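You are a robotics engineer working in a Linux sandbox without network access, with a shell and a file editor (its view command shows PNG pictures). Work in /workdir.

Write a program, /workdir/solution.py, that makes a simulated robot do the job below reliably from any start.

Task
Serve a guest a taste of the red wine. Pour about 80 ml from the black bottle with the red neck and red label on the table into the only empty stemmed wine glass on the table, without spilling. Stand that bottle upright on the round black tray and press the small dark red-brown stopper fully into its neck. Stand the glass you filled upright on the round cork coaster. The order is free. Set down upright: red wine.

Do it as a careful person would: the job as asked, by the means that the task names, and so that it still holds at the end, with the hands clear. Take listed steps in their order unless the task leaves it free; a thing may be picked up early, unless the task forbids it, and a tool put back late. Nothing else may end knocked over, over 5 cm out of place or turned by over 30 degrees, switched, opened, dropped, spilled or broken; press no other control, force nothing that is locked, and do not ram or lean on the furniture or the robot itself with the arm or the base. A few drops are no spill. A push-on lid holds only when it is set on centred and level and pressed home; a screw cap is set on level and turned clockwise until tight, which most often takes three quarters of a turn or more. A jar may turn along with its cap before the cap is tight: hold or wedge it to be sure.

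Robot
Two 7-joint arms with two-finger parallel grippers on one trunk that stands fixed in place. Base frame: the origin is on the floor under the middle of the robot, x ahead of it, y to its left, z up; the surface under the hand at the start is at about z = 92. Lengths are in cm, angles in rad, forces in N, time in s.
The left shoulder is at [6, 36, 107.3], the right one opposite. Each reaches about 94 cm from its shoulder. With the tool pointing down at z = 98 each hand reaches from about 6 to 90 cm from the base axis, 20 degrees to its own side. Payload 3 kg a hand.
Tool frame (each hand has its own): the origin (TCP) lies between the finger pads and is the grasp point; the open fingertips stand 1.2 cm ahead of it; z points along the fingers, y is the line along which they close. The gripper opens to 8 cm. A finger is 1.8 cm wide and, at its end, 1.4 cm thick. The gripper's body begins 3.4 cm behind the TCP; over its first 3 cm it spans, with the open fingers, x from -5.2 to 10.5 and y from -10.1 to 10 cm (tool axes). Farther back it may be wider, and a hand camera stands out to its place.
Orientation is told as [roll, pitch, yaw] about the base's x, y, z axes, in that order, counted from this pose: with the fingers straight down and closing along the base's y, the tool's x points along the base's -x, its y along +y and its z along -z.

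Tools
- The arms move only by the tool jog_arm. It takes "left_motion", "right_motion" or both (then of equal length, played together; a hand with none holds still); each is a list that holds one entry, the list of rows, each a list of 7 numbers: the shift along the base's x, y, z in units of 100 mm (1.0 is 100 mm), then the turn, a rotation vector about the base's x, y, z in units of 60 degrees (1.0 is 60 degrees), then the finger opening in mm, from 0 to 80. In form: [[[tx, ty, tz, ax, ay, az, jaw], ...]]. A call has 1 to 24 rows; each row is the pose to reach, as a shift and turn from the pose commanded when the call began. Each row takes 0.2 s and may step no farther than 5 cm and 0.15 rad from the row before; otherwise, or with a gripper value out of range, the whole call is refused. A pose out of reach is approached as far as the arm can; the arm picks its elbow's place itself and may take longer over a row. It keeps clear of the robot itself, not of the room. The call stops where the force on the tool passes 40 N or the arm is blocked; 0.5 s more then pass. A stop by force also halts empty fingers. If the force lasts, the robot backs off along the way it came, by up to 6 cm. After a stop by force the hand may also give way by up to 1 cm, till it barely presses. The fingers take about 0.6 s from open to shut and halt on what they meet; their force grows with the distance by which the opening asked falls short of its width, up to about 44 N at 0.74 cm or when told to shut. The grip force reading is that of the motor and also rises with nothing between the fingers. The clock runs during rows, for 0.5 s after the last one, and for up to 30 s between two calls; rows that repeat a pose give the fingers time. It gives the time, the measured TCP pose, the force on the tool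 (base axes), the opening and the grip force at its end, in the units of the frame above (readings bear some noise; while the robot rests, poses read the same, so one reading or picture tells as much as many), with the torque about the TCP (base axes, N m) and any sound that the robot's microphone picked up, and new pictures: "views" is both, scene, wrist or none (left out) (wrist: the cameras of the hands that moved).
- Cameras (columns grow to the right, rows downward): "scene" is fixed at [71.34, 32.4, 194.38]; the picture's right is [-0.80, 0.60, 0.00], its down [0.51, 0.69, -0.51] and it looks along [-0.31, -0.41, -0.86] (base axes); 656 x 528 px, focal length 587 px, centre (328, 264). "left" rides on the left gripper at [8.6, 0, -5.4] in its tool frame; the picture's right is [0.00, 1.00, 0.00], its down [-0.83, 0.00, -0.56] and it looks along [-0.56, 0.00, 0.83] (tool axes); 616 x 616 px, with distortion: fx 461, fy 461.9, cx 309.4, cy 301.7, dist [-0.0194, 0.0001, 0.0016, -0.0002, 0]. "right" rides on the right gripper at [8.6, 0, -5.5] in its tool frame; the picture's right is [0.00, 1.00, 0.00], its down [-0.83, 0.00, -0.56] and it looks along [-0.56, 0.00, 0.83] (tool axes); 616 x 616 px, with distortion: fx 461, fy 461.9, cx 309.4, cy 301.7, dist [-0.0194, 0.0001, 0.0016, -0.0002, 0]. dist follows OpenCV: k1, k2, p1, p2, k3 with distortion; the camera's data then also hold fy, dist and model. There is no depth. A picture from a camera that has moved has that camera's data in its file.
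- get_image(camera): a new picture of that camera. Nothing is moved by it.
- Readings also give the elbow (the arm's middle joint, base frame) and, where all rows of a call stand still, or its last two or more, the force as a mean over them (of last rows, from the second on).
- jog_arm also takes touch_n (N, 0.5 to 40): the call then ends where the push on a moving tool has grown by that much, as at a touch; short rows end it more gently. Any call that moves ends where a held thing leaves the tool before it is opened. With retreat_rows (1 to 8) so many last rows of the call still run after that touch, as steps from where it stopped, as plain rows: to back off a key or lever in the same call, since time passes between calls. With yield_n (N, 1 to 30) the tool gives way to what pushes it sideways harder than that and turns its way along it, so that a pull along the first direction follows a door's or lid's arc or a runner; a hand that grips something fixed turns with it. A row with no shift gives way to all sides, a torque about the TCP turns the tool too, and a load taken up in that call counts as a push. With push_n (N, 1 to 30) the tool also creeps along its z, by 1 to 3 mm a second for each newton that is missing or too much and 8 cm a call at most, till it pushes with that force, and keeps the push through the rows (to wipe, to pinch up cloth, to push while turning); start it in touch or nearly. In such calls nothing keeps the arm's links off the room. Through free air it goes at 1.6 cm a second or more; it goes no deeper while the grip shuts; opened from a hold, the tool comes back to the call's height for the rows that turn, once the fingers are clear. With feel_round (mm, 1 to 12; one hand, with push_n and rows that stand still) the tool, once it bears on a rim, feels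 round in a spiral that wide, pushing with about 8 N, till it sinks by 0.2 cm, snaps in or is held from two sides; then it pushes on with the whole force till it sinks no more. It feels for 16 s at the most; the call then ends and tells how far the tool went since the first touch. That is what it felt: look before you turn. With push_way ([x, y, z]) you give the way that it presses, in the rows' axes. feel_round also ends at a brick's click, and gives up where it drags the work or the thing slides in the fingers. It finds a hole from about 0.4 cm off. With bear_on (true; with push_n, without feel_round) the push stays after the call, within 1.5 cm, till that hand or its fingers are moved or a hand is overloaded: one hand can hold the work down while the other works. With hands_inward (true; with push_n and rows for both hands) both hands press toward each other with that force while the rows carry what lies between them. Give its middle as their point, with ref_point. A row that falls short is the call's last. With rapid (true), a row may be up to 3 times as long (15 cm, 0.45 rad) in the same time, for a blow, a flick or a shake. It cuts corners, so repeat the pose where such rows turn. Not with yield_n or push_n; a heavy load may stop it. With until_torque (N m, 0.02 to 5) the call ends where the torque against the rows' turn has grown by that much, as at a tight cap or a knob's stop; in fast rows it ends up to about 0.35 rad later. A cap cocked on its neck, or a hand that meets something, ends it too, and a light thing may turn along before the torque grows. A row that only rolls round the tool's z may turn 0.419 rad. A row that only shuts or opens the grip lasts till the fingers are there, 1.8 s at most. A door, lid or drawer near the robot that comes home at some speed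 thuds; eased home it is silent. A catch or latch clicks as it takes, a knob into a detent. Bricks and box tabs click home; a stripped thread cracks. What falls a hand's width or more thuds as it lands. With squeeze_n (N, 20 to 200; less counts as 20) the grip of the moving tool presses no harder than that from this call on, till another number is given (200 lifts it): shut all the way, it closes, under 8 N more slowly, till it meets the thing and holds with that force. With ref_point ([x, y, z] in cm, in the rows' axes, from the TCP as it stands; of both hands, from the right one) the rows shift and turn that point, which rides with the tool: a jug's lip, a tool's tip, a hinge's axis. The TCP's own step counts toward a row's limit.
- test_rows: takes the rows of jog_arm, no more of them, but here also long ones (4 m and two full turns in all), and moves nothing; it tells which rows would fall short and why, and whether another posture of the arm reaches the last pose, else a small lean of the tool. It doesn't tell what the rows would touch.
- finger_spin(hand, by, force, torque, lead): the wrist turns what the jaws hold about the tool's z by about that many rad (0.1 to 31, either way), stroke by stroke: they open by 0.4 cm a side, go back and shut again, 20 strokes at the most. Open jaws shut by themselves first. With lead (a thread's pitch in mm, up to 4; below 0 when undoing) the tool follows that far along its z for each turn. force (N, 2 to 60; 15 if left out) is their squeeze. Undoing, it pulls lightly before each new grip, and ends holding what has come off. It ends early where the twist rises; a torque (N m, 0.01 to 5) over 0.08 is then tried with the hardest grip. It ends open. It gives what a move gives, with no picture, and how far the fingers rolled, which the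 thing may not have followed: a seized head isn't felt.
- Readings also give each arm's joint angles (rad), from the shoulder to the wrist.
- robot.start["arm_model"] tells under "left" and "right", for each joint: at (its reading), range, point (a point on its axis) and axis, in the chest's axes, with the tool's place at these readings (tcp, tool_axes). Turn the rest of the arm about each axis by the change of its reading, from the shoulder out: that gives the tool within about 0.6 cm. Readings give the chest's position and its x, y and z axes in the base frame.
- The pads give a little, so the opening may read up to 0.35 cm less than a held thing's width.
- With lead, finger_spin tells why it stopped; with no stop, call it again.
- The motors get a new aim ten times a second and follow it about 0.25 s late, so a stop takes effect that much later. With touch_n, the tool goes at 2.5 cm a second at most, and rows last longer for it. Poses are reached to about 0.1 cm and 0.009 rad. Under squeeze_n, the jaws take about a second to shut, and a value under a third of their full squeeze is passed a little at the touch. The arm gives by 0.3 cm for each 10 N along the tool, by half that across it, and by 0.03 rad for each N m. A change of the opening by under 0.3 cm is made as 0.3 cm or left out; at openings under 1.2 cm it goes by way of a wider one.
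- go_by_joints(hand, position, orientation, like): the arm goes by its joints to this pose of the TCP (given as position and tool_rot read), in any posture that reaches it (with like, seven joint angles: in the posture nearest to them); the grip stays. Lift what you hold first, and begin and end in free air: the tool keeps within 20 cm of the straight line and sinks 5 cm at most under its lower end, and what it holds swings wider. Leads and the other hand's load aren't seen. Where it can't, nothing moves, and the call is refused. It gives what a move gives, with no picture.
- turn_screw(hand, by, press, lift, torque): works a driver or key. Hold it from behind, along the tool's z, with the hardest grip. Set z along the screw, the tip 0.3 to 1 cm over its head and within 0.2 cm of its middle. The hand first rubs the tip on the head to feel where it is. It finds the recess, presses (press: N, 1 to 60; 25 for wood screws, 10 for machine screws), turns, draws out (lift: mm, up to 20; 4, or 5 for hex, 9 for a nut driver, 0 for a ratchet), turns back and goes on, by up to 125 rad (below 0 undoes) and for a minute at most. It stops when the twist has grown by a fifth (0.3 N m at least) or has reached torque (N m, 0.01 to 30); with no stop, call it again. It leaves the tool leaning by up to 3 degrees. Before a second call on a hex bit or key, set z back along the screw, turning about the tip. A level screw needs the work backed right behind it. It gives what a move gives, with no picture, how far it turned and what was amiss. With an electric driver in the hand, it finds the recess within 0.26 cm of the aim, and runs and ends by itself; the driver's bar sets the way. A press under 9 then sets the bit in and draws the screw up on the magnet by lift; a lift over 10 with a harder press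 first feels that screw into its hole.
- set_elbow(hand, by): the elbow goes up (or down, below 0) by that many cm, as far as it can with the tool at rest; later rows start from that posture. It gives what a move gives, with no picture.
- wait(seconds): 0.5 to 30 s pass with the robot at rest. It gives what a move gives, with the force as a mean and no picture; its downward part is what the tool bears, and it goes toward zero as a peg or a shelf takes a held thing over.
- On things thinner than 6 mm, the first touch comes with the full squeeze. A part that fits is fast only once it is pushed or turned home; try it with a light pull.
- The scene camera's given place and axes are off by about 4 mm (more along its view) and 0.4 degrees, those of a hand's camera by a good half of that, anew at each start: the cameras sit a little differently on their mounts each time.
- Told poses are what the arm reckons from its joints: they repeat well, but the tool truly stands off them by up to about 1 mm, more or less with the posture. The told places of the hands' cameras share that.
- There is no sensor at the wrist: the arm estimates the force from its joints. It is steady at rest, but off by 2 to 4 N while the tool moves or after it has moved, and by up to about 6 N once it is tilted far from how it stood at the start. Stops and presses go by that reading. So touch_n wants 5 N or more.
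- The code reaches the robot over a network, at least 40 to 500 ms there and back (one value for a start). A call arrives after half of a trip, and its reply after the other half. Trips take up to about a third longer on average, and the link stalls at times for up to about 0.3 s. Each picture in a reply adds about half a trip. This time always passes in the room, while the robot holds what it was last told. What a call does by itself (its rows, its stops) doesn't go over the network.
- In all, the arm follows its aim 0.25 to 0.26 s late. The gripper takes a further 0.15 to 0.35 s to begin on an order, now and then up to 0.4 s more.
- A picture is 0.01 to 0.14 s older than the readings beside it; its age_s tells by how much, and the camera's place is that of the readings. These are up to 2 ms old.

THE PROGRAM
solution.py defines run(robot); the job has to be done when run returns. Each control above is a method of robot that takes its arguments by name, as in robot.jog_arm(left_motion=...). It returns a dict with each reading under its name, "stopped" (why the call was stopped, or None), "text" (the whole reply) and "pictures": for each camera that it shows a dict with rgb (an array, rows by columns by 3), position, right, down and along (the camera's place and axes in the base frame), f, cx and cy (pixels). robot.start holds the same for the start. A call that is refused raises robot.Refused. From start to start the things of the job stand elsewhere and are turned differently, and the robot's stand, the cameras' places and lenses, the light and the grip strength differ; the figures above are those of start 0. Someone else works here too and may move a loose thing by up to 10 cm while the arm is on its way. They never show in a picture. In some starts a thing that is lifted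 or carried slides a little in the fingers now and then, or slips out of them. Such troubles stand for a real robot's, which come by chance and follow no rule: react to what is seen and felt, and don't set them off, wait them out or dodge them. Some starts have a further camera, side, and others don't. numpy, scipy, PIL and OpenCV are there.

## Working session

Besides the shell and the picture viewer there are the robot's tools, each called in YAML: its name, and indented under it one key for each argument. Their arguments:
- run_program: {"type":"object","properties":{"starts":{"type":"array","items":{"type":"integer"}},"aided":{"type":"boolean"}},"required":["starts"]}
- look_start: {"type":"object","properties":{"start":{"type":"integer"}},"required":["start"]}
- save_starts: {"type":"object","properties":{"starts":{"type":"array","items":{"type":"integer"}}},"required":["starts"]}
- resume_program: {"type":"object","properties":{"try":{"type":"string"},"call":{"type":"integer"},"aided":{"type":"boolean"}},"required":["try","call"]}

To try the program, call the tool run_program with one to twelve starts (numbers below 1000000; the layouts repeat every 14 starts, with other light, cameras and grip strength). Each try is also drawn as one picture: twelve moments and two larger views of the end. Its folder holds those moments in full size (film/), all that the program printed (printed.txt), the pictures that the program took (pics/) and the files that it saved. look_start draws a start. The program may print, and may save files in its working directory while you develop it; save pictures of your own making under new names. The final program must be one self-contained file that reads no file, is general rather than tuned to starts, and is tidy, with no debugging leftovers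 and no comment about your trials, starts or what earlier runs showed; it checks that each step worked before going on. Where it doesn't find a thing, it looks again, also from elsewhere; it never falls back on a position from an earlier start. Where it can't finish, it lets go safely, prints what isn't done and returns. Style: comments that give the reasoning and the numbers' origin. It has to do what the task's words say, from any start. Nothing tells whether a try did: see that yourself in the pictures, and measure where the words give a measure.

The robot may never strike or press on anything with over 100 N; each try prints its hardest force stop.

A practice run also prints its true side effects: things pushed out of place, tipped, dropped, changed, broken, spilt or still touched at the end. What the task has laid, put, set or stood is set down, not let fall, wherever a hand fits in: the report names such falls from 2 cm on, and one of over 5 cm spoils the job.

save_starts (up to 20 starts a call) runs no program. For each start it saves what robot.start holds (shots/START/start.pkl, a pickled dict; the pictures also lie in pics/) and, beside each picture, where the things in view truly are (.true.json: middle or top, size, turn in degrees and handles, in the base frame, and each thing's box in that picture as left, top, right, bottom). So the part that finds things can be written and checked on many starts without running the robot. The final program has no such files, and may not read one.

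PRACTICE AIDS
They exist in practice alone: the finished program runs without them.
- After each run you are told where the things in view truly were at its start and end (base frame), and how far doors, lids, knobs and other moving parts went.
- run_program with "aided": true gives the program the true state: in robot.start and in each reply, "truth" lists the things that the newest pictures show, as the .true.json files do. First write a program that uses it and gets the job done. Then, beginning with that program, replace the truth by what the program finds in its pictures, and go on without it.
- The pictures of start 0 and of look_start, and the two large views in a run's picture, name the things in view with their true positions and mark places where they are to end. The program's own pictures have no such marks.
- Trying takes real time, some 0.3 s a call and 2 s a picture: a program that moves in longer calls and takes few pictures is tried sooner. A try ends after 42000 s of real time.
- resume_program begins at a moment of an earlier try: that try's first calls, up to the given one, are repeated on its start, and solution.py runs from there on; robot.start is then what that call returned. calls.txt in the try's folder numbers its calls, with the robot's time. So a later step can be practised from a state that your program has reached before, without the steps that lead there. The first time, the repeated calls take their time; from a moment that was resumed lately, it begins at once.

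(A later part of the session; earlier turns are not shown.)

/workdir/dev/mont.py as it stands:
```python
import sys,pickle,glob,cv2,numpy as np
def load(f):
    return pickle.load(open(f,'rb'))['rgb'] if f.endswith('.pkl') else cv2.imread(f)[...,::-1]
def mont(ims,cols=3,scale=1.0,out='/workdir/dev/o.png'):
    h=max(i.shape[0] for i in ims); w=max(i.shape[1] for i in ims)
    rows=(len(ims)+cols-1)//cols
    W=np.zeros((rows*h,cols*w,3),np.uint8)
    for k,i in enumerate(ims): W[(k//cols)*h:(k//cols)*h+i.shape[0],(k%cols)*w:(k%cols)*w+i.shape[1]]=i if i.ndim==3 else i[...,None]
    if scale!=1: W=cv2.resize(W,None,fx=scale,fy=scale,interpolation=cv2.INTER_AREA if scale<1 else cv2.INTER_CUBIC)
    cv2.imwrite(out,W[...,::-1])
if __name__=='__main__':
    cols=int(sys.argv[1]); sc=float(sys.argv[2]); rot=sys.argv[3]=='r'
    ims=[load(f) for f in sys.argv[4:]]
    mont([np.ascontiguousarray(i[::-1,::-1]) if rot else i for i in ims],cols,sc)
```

```bash
cd /workdir/dev; sed -n 330,630p src/g_job.py; cat hooks.py z2.py z4.py build.sh
```

```text
        arms, name = self.arms, self.load[hand][0]
        xy, proud = arms.pose[hand][:2], self.sink(hand)
        if proud is None:
            raise Trouble(f"the {name} met nothing to stand on")
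        if proud > 1.8:                     # the tray's rim stands 2 cm over its floor
            raise Trouble(f"something is in the way under the {name}")
        self.at[name] = at_height(xy, self.ground(xy))
        arms.release(hand)
        del self.load[hand]
        self.grasp = None
        self.rise(hand)

    def bring(self, name, target, offset, tolerance):
        """See to it that the glass or bottle stands on the target, at that offset from its middle."""
        arms = self.arms

        def goal():
            return self.at[target] + at_height(offset, SUPPORT[target])

        for _ in range(4):
            if length(self.at[name] - goal()) < tolerance:
                return
            hand, end = self.take(name, goal())
            watcher = other_hand(hand) if name == "bottle" else hand
            # Within the tray there is no rim to get over.
            within = target == "tray" and length(self.at[name] - self.at[target]) < 9
            clear = self.floor + (2.5 if within else CARRY)
            self.lift(hand, clear)
            # Look again from 13 cm off, before the rim and before the load hides the target, and over it.
            for short in (13, 0, 0, 0):
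                end[:3] = at_height(goal()[:2], arms.pose[hand][2])
                self.carry(hand, end, short)
                if short:
                    self.load[hand] = name, GRIPS[name]["height"] + max(self.sag(hand), 0), self.load[hand][2]
                    arms.shift(hand, max(clear + self.load[hand][1] - end[2], 0) * UP)
                self.locate(target, [arms.look(watcher)])
                if not short and length(goal()[:2] - end[:2]) < 0.5:
                    break
            self.put(hand)
            self.confirm(watcher, target, name)
        raise Trouble(f"the {name} doesn't stay on the {target}")

    def put_back(self, hand):
        """Stand the load where it was taken from."""
        arms, (_, height, origin) = self.arms, self.load[hand]
        if length(arms.pose[hand][:2] - origin[:2]) > 2.5:
            over = pose_at(at_height(origin[:2], max(self.floor + CARRY + height, arms.pose[hand][2])), origin)
            arms.shift(hand, (over[2] - arms.pose[hand][2]) * UP)
            self.carry(hand, over)
        low = self.ground(origin[:2]) + height + 2.5
        if arms.pose[hand][2] > low + 3:
            arms.follow(hand, [pose_at(at_height(origin[:2], low), origin)])
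        self.put(hand)

    def let_go(self):
        """After a trouble: free both hands and bring them up."""
        arms = self.arms
        for hand in HANDS[::-1]:
            try:
                if hand in self.load and arms.held[hand] is not None:
                    self.put_back(hand)
            except Trouble as trouble:
                print(f"While letting go, {trouble}.")
                # It isn't dropped from a height: it is sunk till it rests on whatever is there.
                if arms.held[hand] is not None:
                    self.sink(hand)
            if hand in self.load:           # it will be sought where it left the hand
                xy = arms.pose[hand][:2]
                self.at[self.load.pop(hand)[0]] = at_height(xy, self.ground(xy))
            arms.release(hand)
            self.rise(hand)

    # ------------------------------------------------------------ a fallen stopper

    def plan_site(self, hand, dip):
        """The way down to a roomy spot where the hand, at that dip, can set the stopper."""
        chain, sites = self.arms.chains[hand], self.room.sites()
        # Level fingers reach the table from 42 cm out; the steeper they are, the less far they reach.
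        distance = length(sites - chain.shoulder[:2])
        sites = sites[(distance > 42) & (distance < 100 - 0.45 * dip)]
        poses = np.array([[*xy, self.floor + RESTS[0], chain.outward(xy) + offset * chain.side, dip, 180]
                          for xy, offset in product(sites, (15, 45))]).reshape(-1, 6)
        if len(poses):
            costs = self.room.crowding(hand, "stopper", poses) + length(poses[:, :2] - self.at["stopper"][:2]) / 15
            for pose in poses[np.argsort(costs)[:min(20, (costs < 12).sum())]]:
                way = [pose + [0, 0, TRANSIT - RESTS[0], 0, 0, 0], pose + [0, 0, 2, 0, 0, 0]]
                if chain.entry(way):
                    return way
        return None

    def plan_tipping(self, tilt, heading):
        """A hand, its way down to take the lying stopper, and its way on to a site.

        Near the table the hand can swing from a dip of 112 to one of 31 degrees, which rights
        a stopper whose head points to the camera's side. Any lesser swing, or a grasp from
        end to end, at least moves it to where there is room for the whole one.
        """
        plans = []
        for hand, turned, dip in product(HANDS, (0, 90, 180, 270), (112, 100, 90, 75)):
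            grasp = np.array([*(self.at["stopper"] + LYING_GRIP * UP), heading + turned, dip, 180])
            swing = tilt * (np.cos(np.radians(turned)) if tilt < 180 else 1)
            last = np.clip(dip - swing, 31, 112)
            cost = self.room.crowding(hand, "stopper", grasp[None])[0]
            if cost < TOUCHING:
                plans.append((cost + (tilt - abs(dip - last)) / 3 + abs(dip - 90) / 20, hand, grasp, last))
        for (_, hand, grasp, last), lean in product(sorted(plans, key=lambda plan: plan[0]), (0, -25, 25)):
            # High up the arm reaches less far, unless the hand leans outward.
            way = [grasp + [0, 0, up, 0, 0, 0] for up in (TRANSIT - LYING_GRIP, 12, 5, 0)]
            way[0][4] += lean
            onward = self.arms.chains[hand].entry(way) and self.plan_site(hand, last)
            if onward:
                return hand, way, onward
        raise Trouble("no hand can get at the fallen stopper")

    def tip_up(self, tilt, heading):
        """Turn the lying stopper toward upright, unless a close look belies its pose. Returns a new view of it."""
        arms = self.arms
        hand, way, onward = self.plan_tipping(tilt, heading)
        self.park(other_hand(hand))
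        self.go(hand, way)
        arms.follow(hand, way[1:2])
        view = arms.look(hand)
        rest = self.rest_of_stopper([view], MOVED_BY)
        off, turned = self.at["stopper"][:2] - way[1][:2], (rest[1] - heading + 180) % 360 - 180 if rest else 0
        if not rest or rest[0] != tilt or length(off) > 2.5 or abs(turned) > 20:
            self.rise(hand)
            return view
        self.close_in(hand, "stopper", np.add(way[2:], [*off, 0, turned, 0, 0]))
        arms.grip(hand, 200, GRIPS["stopper"]["width"])
        self.load[hand] = "stopper", RESTS[0], arms.pose[hand].copy()
        arms.follow(hand, way[2::-1])
        self.go(hand, onward)
        arms.follow(hand, onward[1:])
        self.put(hand)
        return arms.look(hand)

    def stand_stopper(self):
        """See that the stopper stands on its plug, with room for a hand. From 19 degrees of lean on, it rights itself."""
        rest = self.rest_of_stopper([self.overlook(self.free_for("stopper"), "stopper")], 25)
        if self.off("stopper", "tray") < 13:        # it has fallen on the tray, between bottle and glass
            away = self.at["tray"][:2] - self.at["stopper"][:2]
            self.bring("glass", "coaster", np.zeros(2), ON_COASTER)
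            self.bring("bottle", "tray", 7 * toward(bearing(away)), 1.2)
        for _ in range(8):
            if rest is None or rest[0] == 0:
                return
            rest = self.rest_of_stopper([self.tip_up(*rest)], 25)
        raise Trouble("the stopper doesn't stay upright")

    # ------------------------------------------------------------ the steps

    def serve(self):
        """Bring glass and bottle to the tray, and pour."""
        if self.served:
            return
        pour = Pour(self)
        # The tall bottle would bar the glass's way; it goes first only if it crowds the glass.
        crowded = length(self.at["bottle"] - self.at["glass"]) < 17
        for name in ("bottle", "glass") if crowded else ("glass", "bottle"):
            ahead, left = ON_TRAY[name]
            self.bring(name, "tray", ahead * toward(pour.heading) + left * toward(pour.heading + 90), 1.2)
        pour.run()

    def plug_miss(self, view, depth):
        """How far the bore lies from the tip of the plug, which hangs that far under the TCP.

        Both are found in one picture, so the camera's own errors drop out.
        """
        tip, free = view.tool[0] - depth * UP, view.free
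        head = tip + rings([(1.6, 1.7), (STOPPER_H, 1.7)])
        view.free = free * (1 - view.cover(head))
        tip = refine([view], [PLUG], tip, 0.3)[0]
        view.free = free * (1 - view.cover(np.vstack([head, circle(tip, 1.0)])))
        self.at["bottle"] = refine([view], MOUTH, self.at["bottle"], 0.5)[0]
        self.note("plug", np.append(tip - view.tool[0], self.at["bottle"][:2] - tip[:2]), 0, True)
        return self.at["bottle"][:2] - tip[:2]

    def insert(self, hand):
        """Push the held stopper into the neck. The bore forgives 1 mm, and the bottle is
        too light to feel round on, so after a miss the plug is lifted and aimed anew."""
        arms, height = self.arms, GRIPS["stopper"]["height"]
        lip, depth, snaps = self.at["bottle"][2] + BOTTLE_H, height, arms.snaps
        for attempt in range(12):
            view = arms.look(hand)
            if not self.locate("bottle", [view]):
                raise Trouble("the bottle's mouth isn't to be seen")
            off = at_height(self.at["bottle"][:2] - view.tool[0][:2], 0.0)
            if length(off) > 0.8:
                arms.shift(hand, off)
                continue
            # Should the pictures mislead, later attempts are spread round their aim.
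            xy = view.tool[0][:2] + self.plug_miss(view, depth) + 0.13 * toward(137.0 * attempt) * (attempt > 3)
            if not arms.follow(hand, [pose_at(at_height(xy, lip + height + 1.3), arms.pose[hand])], pace=1.0, touch_n=6):
                arms.follow(hand, [pose_at(at_height(xy, lip + depth + 0.5), arms.pose[hand])], pace=0.4, touch_n=6)
                arms.settle(hand, xy)
            # The fit takes up to 25 N, and the force is read with some 3 N of error.
            for again in range(3):
                level = arms.push(hand, 30, 14)
                sunk = height + self.sag(hand) - (level - lip)
                self.note("pushed", np.array([level - lip, sunk]), arms.snaps - snaps, True)
                # A plug that is 1 cm in stands by itself; one that has only begun is pushed on.
                if arms.snaps > snaps or sunk > 1.0 and level - lip < depth - 1.0:
                    return
                if again and sunk < 0.4:
                    break
            depth = level - lip                     # it stood on the lip, however it has slid
            arms.shift(hand, HOVER * UP, pace=1.0)
        raise Trouble("the stopper doesn't go into the neck")

    def press_home(self, hand):
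        """Press on the stopper's top with shut fingers, and check its seat by their height."""
        arms = self.arms
        top = self.at["bottle"] + (BOTTLE_H + STOPPER_H - PLUG_H + FINGERTIP) * UP
        over = at_height(top[:2], max(top[2] + 2, arms.pose[hand][2]))
        arms.follow(hand, [pose_at(over, arms.pose[hand]), pose_at(top + 2 * UP, arms.pose[hand])])
        arms.jaw[hand] = 0
        arms.stand(hand, 3)
        proud = arms.push(hand, 30, 18) - top[2]
        self.note("proud", np.array([proud]), 0, True)
        arms.shift(hand, 2 * UP)
        arms.release(hand)
        if abs(proud) > 0.3:
            raise Trouble(f"the stopper's top is {proud:.1f} cm off its seat")

    def stopper(self):
        """Set the stopper into the neck of the bottle on the tray and press it home."""
        if self.corked:
            return
        arms, hand = self.arms, "left"
        self.bring("bottle", "tray", np.zeros(2), WITHIN_TRAY)
        if "stopper" in self.at:
            self.stand_stopper()
            hand, end = self.take("stopper", self.at["bottle"] + (BOTTLE_H + HOVER) * UP)
            self.lift(hand, self.floor + CARRY)
            arms.shift(hand, (end[2] - arms.pose[hand][2]) * UP)
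            self.carry(hand, end)
            self.insert(hand)
            arms.release(hand)
            del self.load[hand], self.sought["stopper"], self.at["stopper"]
            self.sought["bottle"] = STOPPERED_BOTTLE
        else:
            self.confirm(hand, "tray", "bottle")
        self.press_home(hand)
        self.corked = True
        self.rise(hand)

    def deliver(self):
        """Take the glass to the coaster, give the bottle the middle of the tray, and see that both stay."""
        for _ in range(3):
            self.bring("glass", "coaster", np.zeros(2), ON_COASTER)
            self.bring("bottle", "tray", np.zeros(2), 2.0)
            self.confirm(self.free_for("coaster"), "coaster", "glass")
            if self.off("glass", "coaster") < ON_COASTER:
                return
        raise Trouble("the glass doesn't stay on the coaster")

    def persist(self, step):
        """Try a step till it is done; each round goes on from what is done already. Returns whether it is."""
        last_survey = self.surveys + SURVEYS
        for _ in range(ROUNDS):
            try:
                if self.unsure:
                    self.survey()
                step()
                return True
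            except Trouble as trouble:
                print(f"Trouble: {trouble}.")
                # A slip only calls for a new grasp; after any other trouble the table is looked at afresh.
                self.unsure = not isinstance(trouble, Slipped)
                if self.unsure and self.grasp is not None:
                    self.failed.append(self.grasp)
            self.let_go()
            if self.surveys >= last_survey:
                break
        return False

    def undone(self):
        checks = {f"pouring {SERVING:.0f} ml (the glass holds {self.poured:.0f} ml)": abs(self.poured - SERVING) < 2 * SHORTFALL,
                  "standing the bottle on the tray": self.off("bottle", "tray") < WITHIN_TRAY,
                  "pressing the stopper in": self.corked,
                  "standing the glass on the coaster": self.off("glass", "coaster") < ON_COASTER}
        return [step for step, done in checks.items() if not done]


def run(robot):
    job = Job(robot)
    try:
        if job.persist(job.serve):
            if not job.persist(job.stopper):
                job.sought.pop("stopper", None)         # the guest gets the glass all the same
            job.persist(job.deliver)
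    except Trouble as trouble:
        print(f"Stopping, because {trouble}.")
    for step in job.undone():
        print(f"Not done: {step}.")
    if not job.undone():
        print(f"Served {job.poured:.0f} ml.")

# ---- DEV HOOKS
import pickle, time
np.set_printoptions(precision=2, suppress=True, linewidth=200)
LOG = open('log.txt', 'w'); NV = [0]; TRUTH = {}
TN = {'red wine bottle': 'bottle', 'white wine glass': 'glass', 'round tray': 'tray', 'coaster': 'coaster', 'red wine stopper': 'stopper'}
def log(*a): print(*a, file=LOG, flush=True)
def _truth(r):
    for t in (r.get('truth') or []):
        if t['name'] in TN: TRUTH[TN[t['name']]] = np.array([*t['centre'][:2], t['foot_top_z'][0], t['tilt']])
_call = Arms.call
def call(self, control, **kw):
    try: s = _call(self, control, **kw)
    except Trouble as t:
        log('REFUSED', t); raise
    h = kw.get('hand') or ('left' if 'left_motion' in kw else 'right' if 'right_motion' in kw else None)
    r = self.readings
    if h: log(f"{r['clock']:6.1f} {control[:4]} {h[0]} {self.tool(h)[0]} q{np.array(r[h + '_joint angles']).round(1)} F{np.array(r[h + '_wrist_force']).round(0)} w{r[h + '_grip_width']}", {k: v for k, v in kw.items() if k.endswith('_n') or k == 'feel_round'} or '', s or '', r['text'][:400].replace('\n', ' ') if ('feel_round' in kw or (s and 'touch_n' not in kw)) else '', [(k, v) for k, v in r.items() if 'sound' in k or 'heard' in k] or '')
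    return s
Arms.call = call
def look(self, hand, settle=True):
    if settle: self.call('wait', seconds=0.5)
    r = self.robot.get_image(camera=hand); _truth(r)
    return self.view(hand, r['pictures'][hand])
Arms.look = look
_view = Arms.view
def view(self, hand, picture):
    v = _view(self, hand, picture); v.n = NV[0]; NV[0] += 1
    pickle.dump(dict(pic=dict(picture), tool=v.tool, opening=self.opening(hand), hand=hand, mount=(v.mount.place, v.mount.axes), table=v.mount.table, truth=dict(TRUTH), clock=self.readings['clock']), open(f'v{v.n:03d}.pkl', 'wb'))
    return v
Arms.view = view
def note(self, name, foot, score, found):
    log(f'   v{NV[0] - 1:03d} {name} {foot} score {score:.3f} {"" if found else "NOT FOUND"}', *(('err', foot - TRUTH[name][:3], TRUTH[name][3]) if name in TRUTH else ('true', TRUTH.get('stopper')) if name == 'rest' else ()))
Job.note = note
_swing = Arms.swing
def swing(self, hand, place, axes, posture, splits=2):
    t = self.readings['clock']; ok = _swing(self, hand, place, axes, posture, splits); r = self.readings
    log(f"{r['clock']:6.1f} swing{splits} {hand[0]} {'ok' if ok else 'REFUSED'} {pose_of(place, axes)} q{np.array(r[hand + '_joint angles']).round(1)} like{posture.round(1)}")
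    return ok
Arms.swing = swing
for _n in ('survey', 'serve', 'stopper', 'deliver', 'let_go'):
    def _wrap(f, n):
        def g(self):
            log('STEP', n, self.arms.readings['clock'], 'wall', time.strftime('%H:%M:%S'))
            try: return f(self)
            except Trouble as t: log('TROUBLE', t); raise
            except Exception:
                import traceback; log(traceback.format_exc()); raise
        return g
    setattr(Job, _n, _wrap(getattr(Job, _n), _n))

def dry(self, gauge): self.job.note('dry', np.array([gauge.read(self.arms.look("left"))]), gauge.weight.mean(), True); self.job.dry = True
Pour.flow = dry

# lay the stopper down in random ways and have it stood up again
def knock(self, rng):
    arms = self.arms
    self.stand_stopper()
    hand, end = self.take('stopper', self.at['stopper'])
    self.lift(hand, self.floor + 6)
    p = arms.pose[hand].copy()
    way = self.at['tray'][:2] - p[:2]
    for _ in range(200):
        q = p + [*(rng.uniform(-4, 4, 2) + way * rng.choice([0, .2, .55, .6])), 0, 0, 0, 0]
        r = q + [0, 0, 0, 0, rng.choice([-1, 1]) * rng.uniform(24, 36), 0]
        if q[0] > 30 and max(self.room.crowding(hand, 'stopper', a[None])[0] for a in (q, r, (p + q) / 2)) < 9 and arms.chains[hand].posture([p, q, r]) is not None: break
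    else: q = p; r = p - [0, 0, 0, 0, 25, 0]
    arms.follow(hand, [q, r])
    arms.release(hand); arms.call('wait', seconds=2)
    arms.follow(hand, [q])
    log('KNOCKED')
    raise Slipped('test')
_stopper = Job.stopper
def stopper(self):
    rng = self.__dict__.setdefault('rng', np.random.default_rng(int(abs(self.at['tray'].sum()) * 1000)))
    if self.__dict__.setdefault('knocks', 0) < 2:
        self.knocks += 1
        knock(self, rng)
    _stopper(self)
Job.stopper = stopper
def norun(self): self.job.dry = True
Pour.run = norun
#!/bin/bash
cd /workdir/dev
if [ -z "$1" ]; then cat src/*.py > ../solution.py; else cat src/*.py hooks.py "$@" > ../solution.py; fi
python3 -m py_compile ../solution.py
```

```bash
cd /workdir/dev; cp -r src src_022; cat ed.py lib.py; cat t55.py; cat t51.py; cat t25.py; ls /workdir /workdir/tries 2>/dev/null | head -80
```

```text
def sub(f,a,b,n=1):
    f='/workdir/dev/src/'+f
    s=open(f).read(); assert s.count(a)>=1,(f,a); open(f,'w').write(s.replace(a,b) if n==0 else s.replace(a,b,n))
def cut(f,a,b,new):
    f='/workdir/dev/src/'+f
    s=open(f).read(); i=s.index(a); j=s.index(b,i) if b else len(s); open(f,'w').write(s[:i]+new+s[j:])
import glob
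for f in sorted(glob.glob('/workdir/dev/src/[a-y]_*.py')): exec(compile(open(f).read(),f,'exec'))
import data, pickle
np.set_printoptions(precision=2,suppress=True,linewidth=200)
from mont import mont
def V(run,n):
    d=pickle.load(open(glob.glob(f'/workdir/runs/{run}')[0]+f'/v{n:03d}.pkl','rb'))
    m=Mount.__new__(Mount); m.place,m.axes=d["mount"]; m.table=d.get("table")
    v=View(d['pic'],d['tool'],d['opening'],m); v.truth=d["truth"]; v.hand=d["hand"]; m.table=v.table_colour() if m.table is None else m.table; return v
def draw(v,parts,foot,col=(0,255,0),im=None,step=3):
    im=v.rgb.copy() if im is None else im
    for part in parts:
        for u in v.project(outline(v,part,np.array(foot,float))[0])[::step]: cv2.circle(im,(int(round(u[0])),int(round(u[1]))),1,col,-1)
    return im
def views_of(n):
    D,T=data.load(n); M={}; W=[]
    for d in D:
        M.setdefault(d['cam'],Mount(d,d['tool']))
        v=View(d,d['tool'],d['width'],M[d['cam']]); v.cam=d['cam']; W.append(v)
    for h in HANDS: M[h].calibrate([w for w in W if w.cam==h])
    return W,{k:at_height(v,92.) for k,v in T.items()}
from lib import *
import re,time
for d in sorted(glob.glob('/workdir/runs/020_*')):
    seen=set()
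    for l in open(d+'/log.txt'):
        m=re.match(r'\s+v(\d+) rest \[\s*([-\d.]+)\s+([-\d.]+)\s+([-\d.]+)',l)
        if not m or m[1] in seen: continue
        seen.add(m[1])
        if len(seen)>7: break
        v=V(d.split('/')[-1],int(m[1])); p=np.array([float(m[k]) for k in (2,3,4)]); T=v.truth
        g=lambda xy: 92.4 if length(xy-T['tray'][:2])<12.6 else 92.
        t=time.process_time(); s,f,ti,h=find_rest([v],g,p,25,T['tray'][:3]*[1,1,0]+[-1,-6,92.4])
        print(d[-7:],m[1],'%.2f'%s,f,ti,h,'| was',l.split('score')[1].strip(),'%.1fs'%(time.process_time()-t))
from lib import *
import time,types
s=pickle.load(open('../shots/0/start.pkl','rb'))
for n in (14,21,23,26):
    W=[V(f"018_start{n}",k) for k in range(7)]; W[0].mount.table=V(f"018_start{n}",8).mount.table; T={k:at_height(v,92.) for k,v in data.truth(n).items()}
    j=Job.__new__(Job); j.at=T; j.floor=92.; j.arms=types.SimpleNamespace(chains={h:Chain(s,h) for h in HANDS})
    j.room=Room(W,T,92.,{h:j.arms.chains[h].shoulder for h in HANDS})
    T['bottle']=T['tray']+[-1,-6,.4]; T['glass']=T['tray']+[1,7.6,.4]; home=T['stopper']
    print(n,len(j.room.sites()))
    for off in ([0,0,0],(T["tray"]-home)*(1-18/length(T["tray"]-home)),T['tray']-home+[-7,0,.4]):
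      for tilt,hd in ((67,0),(90,90),(90,180),(67,270),(180,0)):
        T['stopper']=home+off; t=time.process_time()
        try: h,w,o=j.plan_tipping(tilt,hd); print(' ',tilt,hd,h,w[-1].round(),o[-1].round(),'%.1fs'%(time.process_time()-t))
        except Trouble as e: print(' ',tilt,hd,T['stopper'],e,'%.1fs'%(time.process_time()-t))
from lib import *
import time,sys
s=pickle.load(open('../shots/0/start.pkl','rb'))
class Rb: start=s
R=pickle.load(open('rooms.pkl','rb'))
for n,(D,T) in R.items():
    if sys.argv[1:] and str(n) not in sys.argv[1:]: continue
    j=Job(Rb); j.at=dict(T); j.room=Room.__new__(Room); j.room.at=j.at; j.room.floor=92.; j.room.distance=D; j.room.shoulders={h:j.arms.chains[h].shoulder for h in HANDS}
    p=Pour(j); o=f'{n:2d}'
    def P(name,goal):
        t=time.time()
        try: h,w=j.plan(name,goal)
        except Trouble: return ' | NONE'
        c=j.arms.chains[h]; q=c.posture(w)
        j.at[name]=goal
        return f' | {h[0]} d{w[1][4]:.0f} {w[1][3]-c.outward(w[1][:2]):3.0f}>{w[2][3]-c.outward(w[2][:2]):3.0f} q3{q[2]:4.1f} q5{q[4]:4.1f} c{j.room.crowding(h,name,w[1][None])[0]:4.1f} {time.time()-t:.1f}s'
    for name,(a,l) in list(ON_TRAY.items())[::-1 if length(T['bottle']-T['glass'])<17 else 1]: o+=P(name,T['tray']+at_height(a*toward(p.heading)+l*toward(p.heading+90),.4))
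    o+=P('stopper',j.at['bottle']+36.8*UP); del j.at['stopper']; o+=P('glass',T['coaster']+.6*UP); o+=P('bottle',T['tray']+.4*UP); print(o)
/workdir:
__pycache__
dev
m0.png
m1.png
m2.png
pics
runs
s0.png
shots
solution.py
start0
w0.png
w1.png
w2.png
w3.png
```

```bash
cd /workdir; ls -d */ | head; for d in $(ls -d */021_start* 2>/dev/null); do echo $d $(grep -h ' stopper \[' $d/log.txt $d/*/log.txt 2>/dev/null | sed 's/.*score \([0-9.]*\).*/\1/' | tr '\n' ' '); done
```

```text
__pycache__/
dev/
pics/
runs/
shots/
start0/
runs/021_start28 0.233 0.423 0.342 0.249
runs/021_start29 0.238 0.433 0.327 0.239
runs/021_start30 0.284 0.362 0.341 0.263
runs/021_start32 0.308 0.430 0.334 0.298
runs/021_start33 0.247 0.387 0.337 0.266
runs/021_start34 0.304 0.431 0.319 0.217
runs/021_start36 0.260 0.422 0.329 0.223
runs/021_start37 0.234 0.284 0.347 0.334 0.247
runs/021_start38 0.256 0.430 0.314 0.230
runs/021_start39 0.333 0.405 0.290 0.220
runs/021_start40 0.181 0.419 0.344 0.302 0.414 0.325 0.291
runs/021_start41 0.225 0.421 0.329 0.235 0.419 0.331 0.231
```

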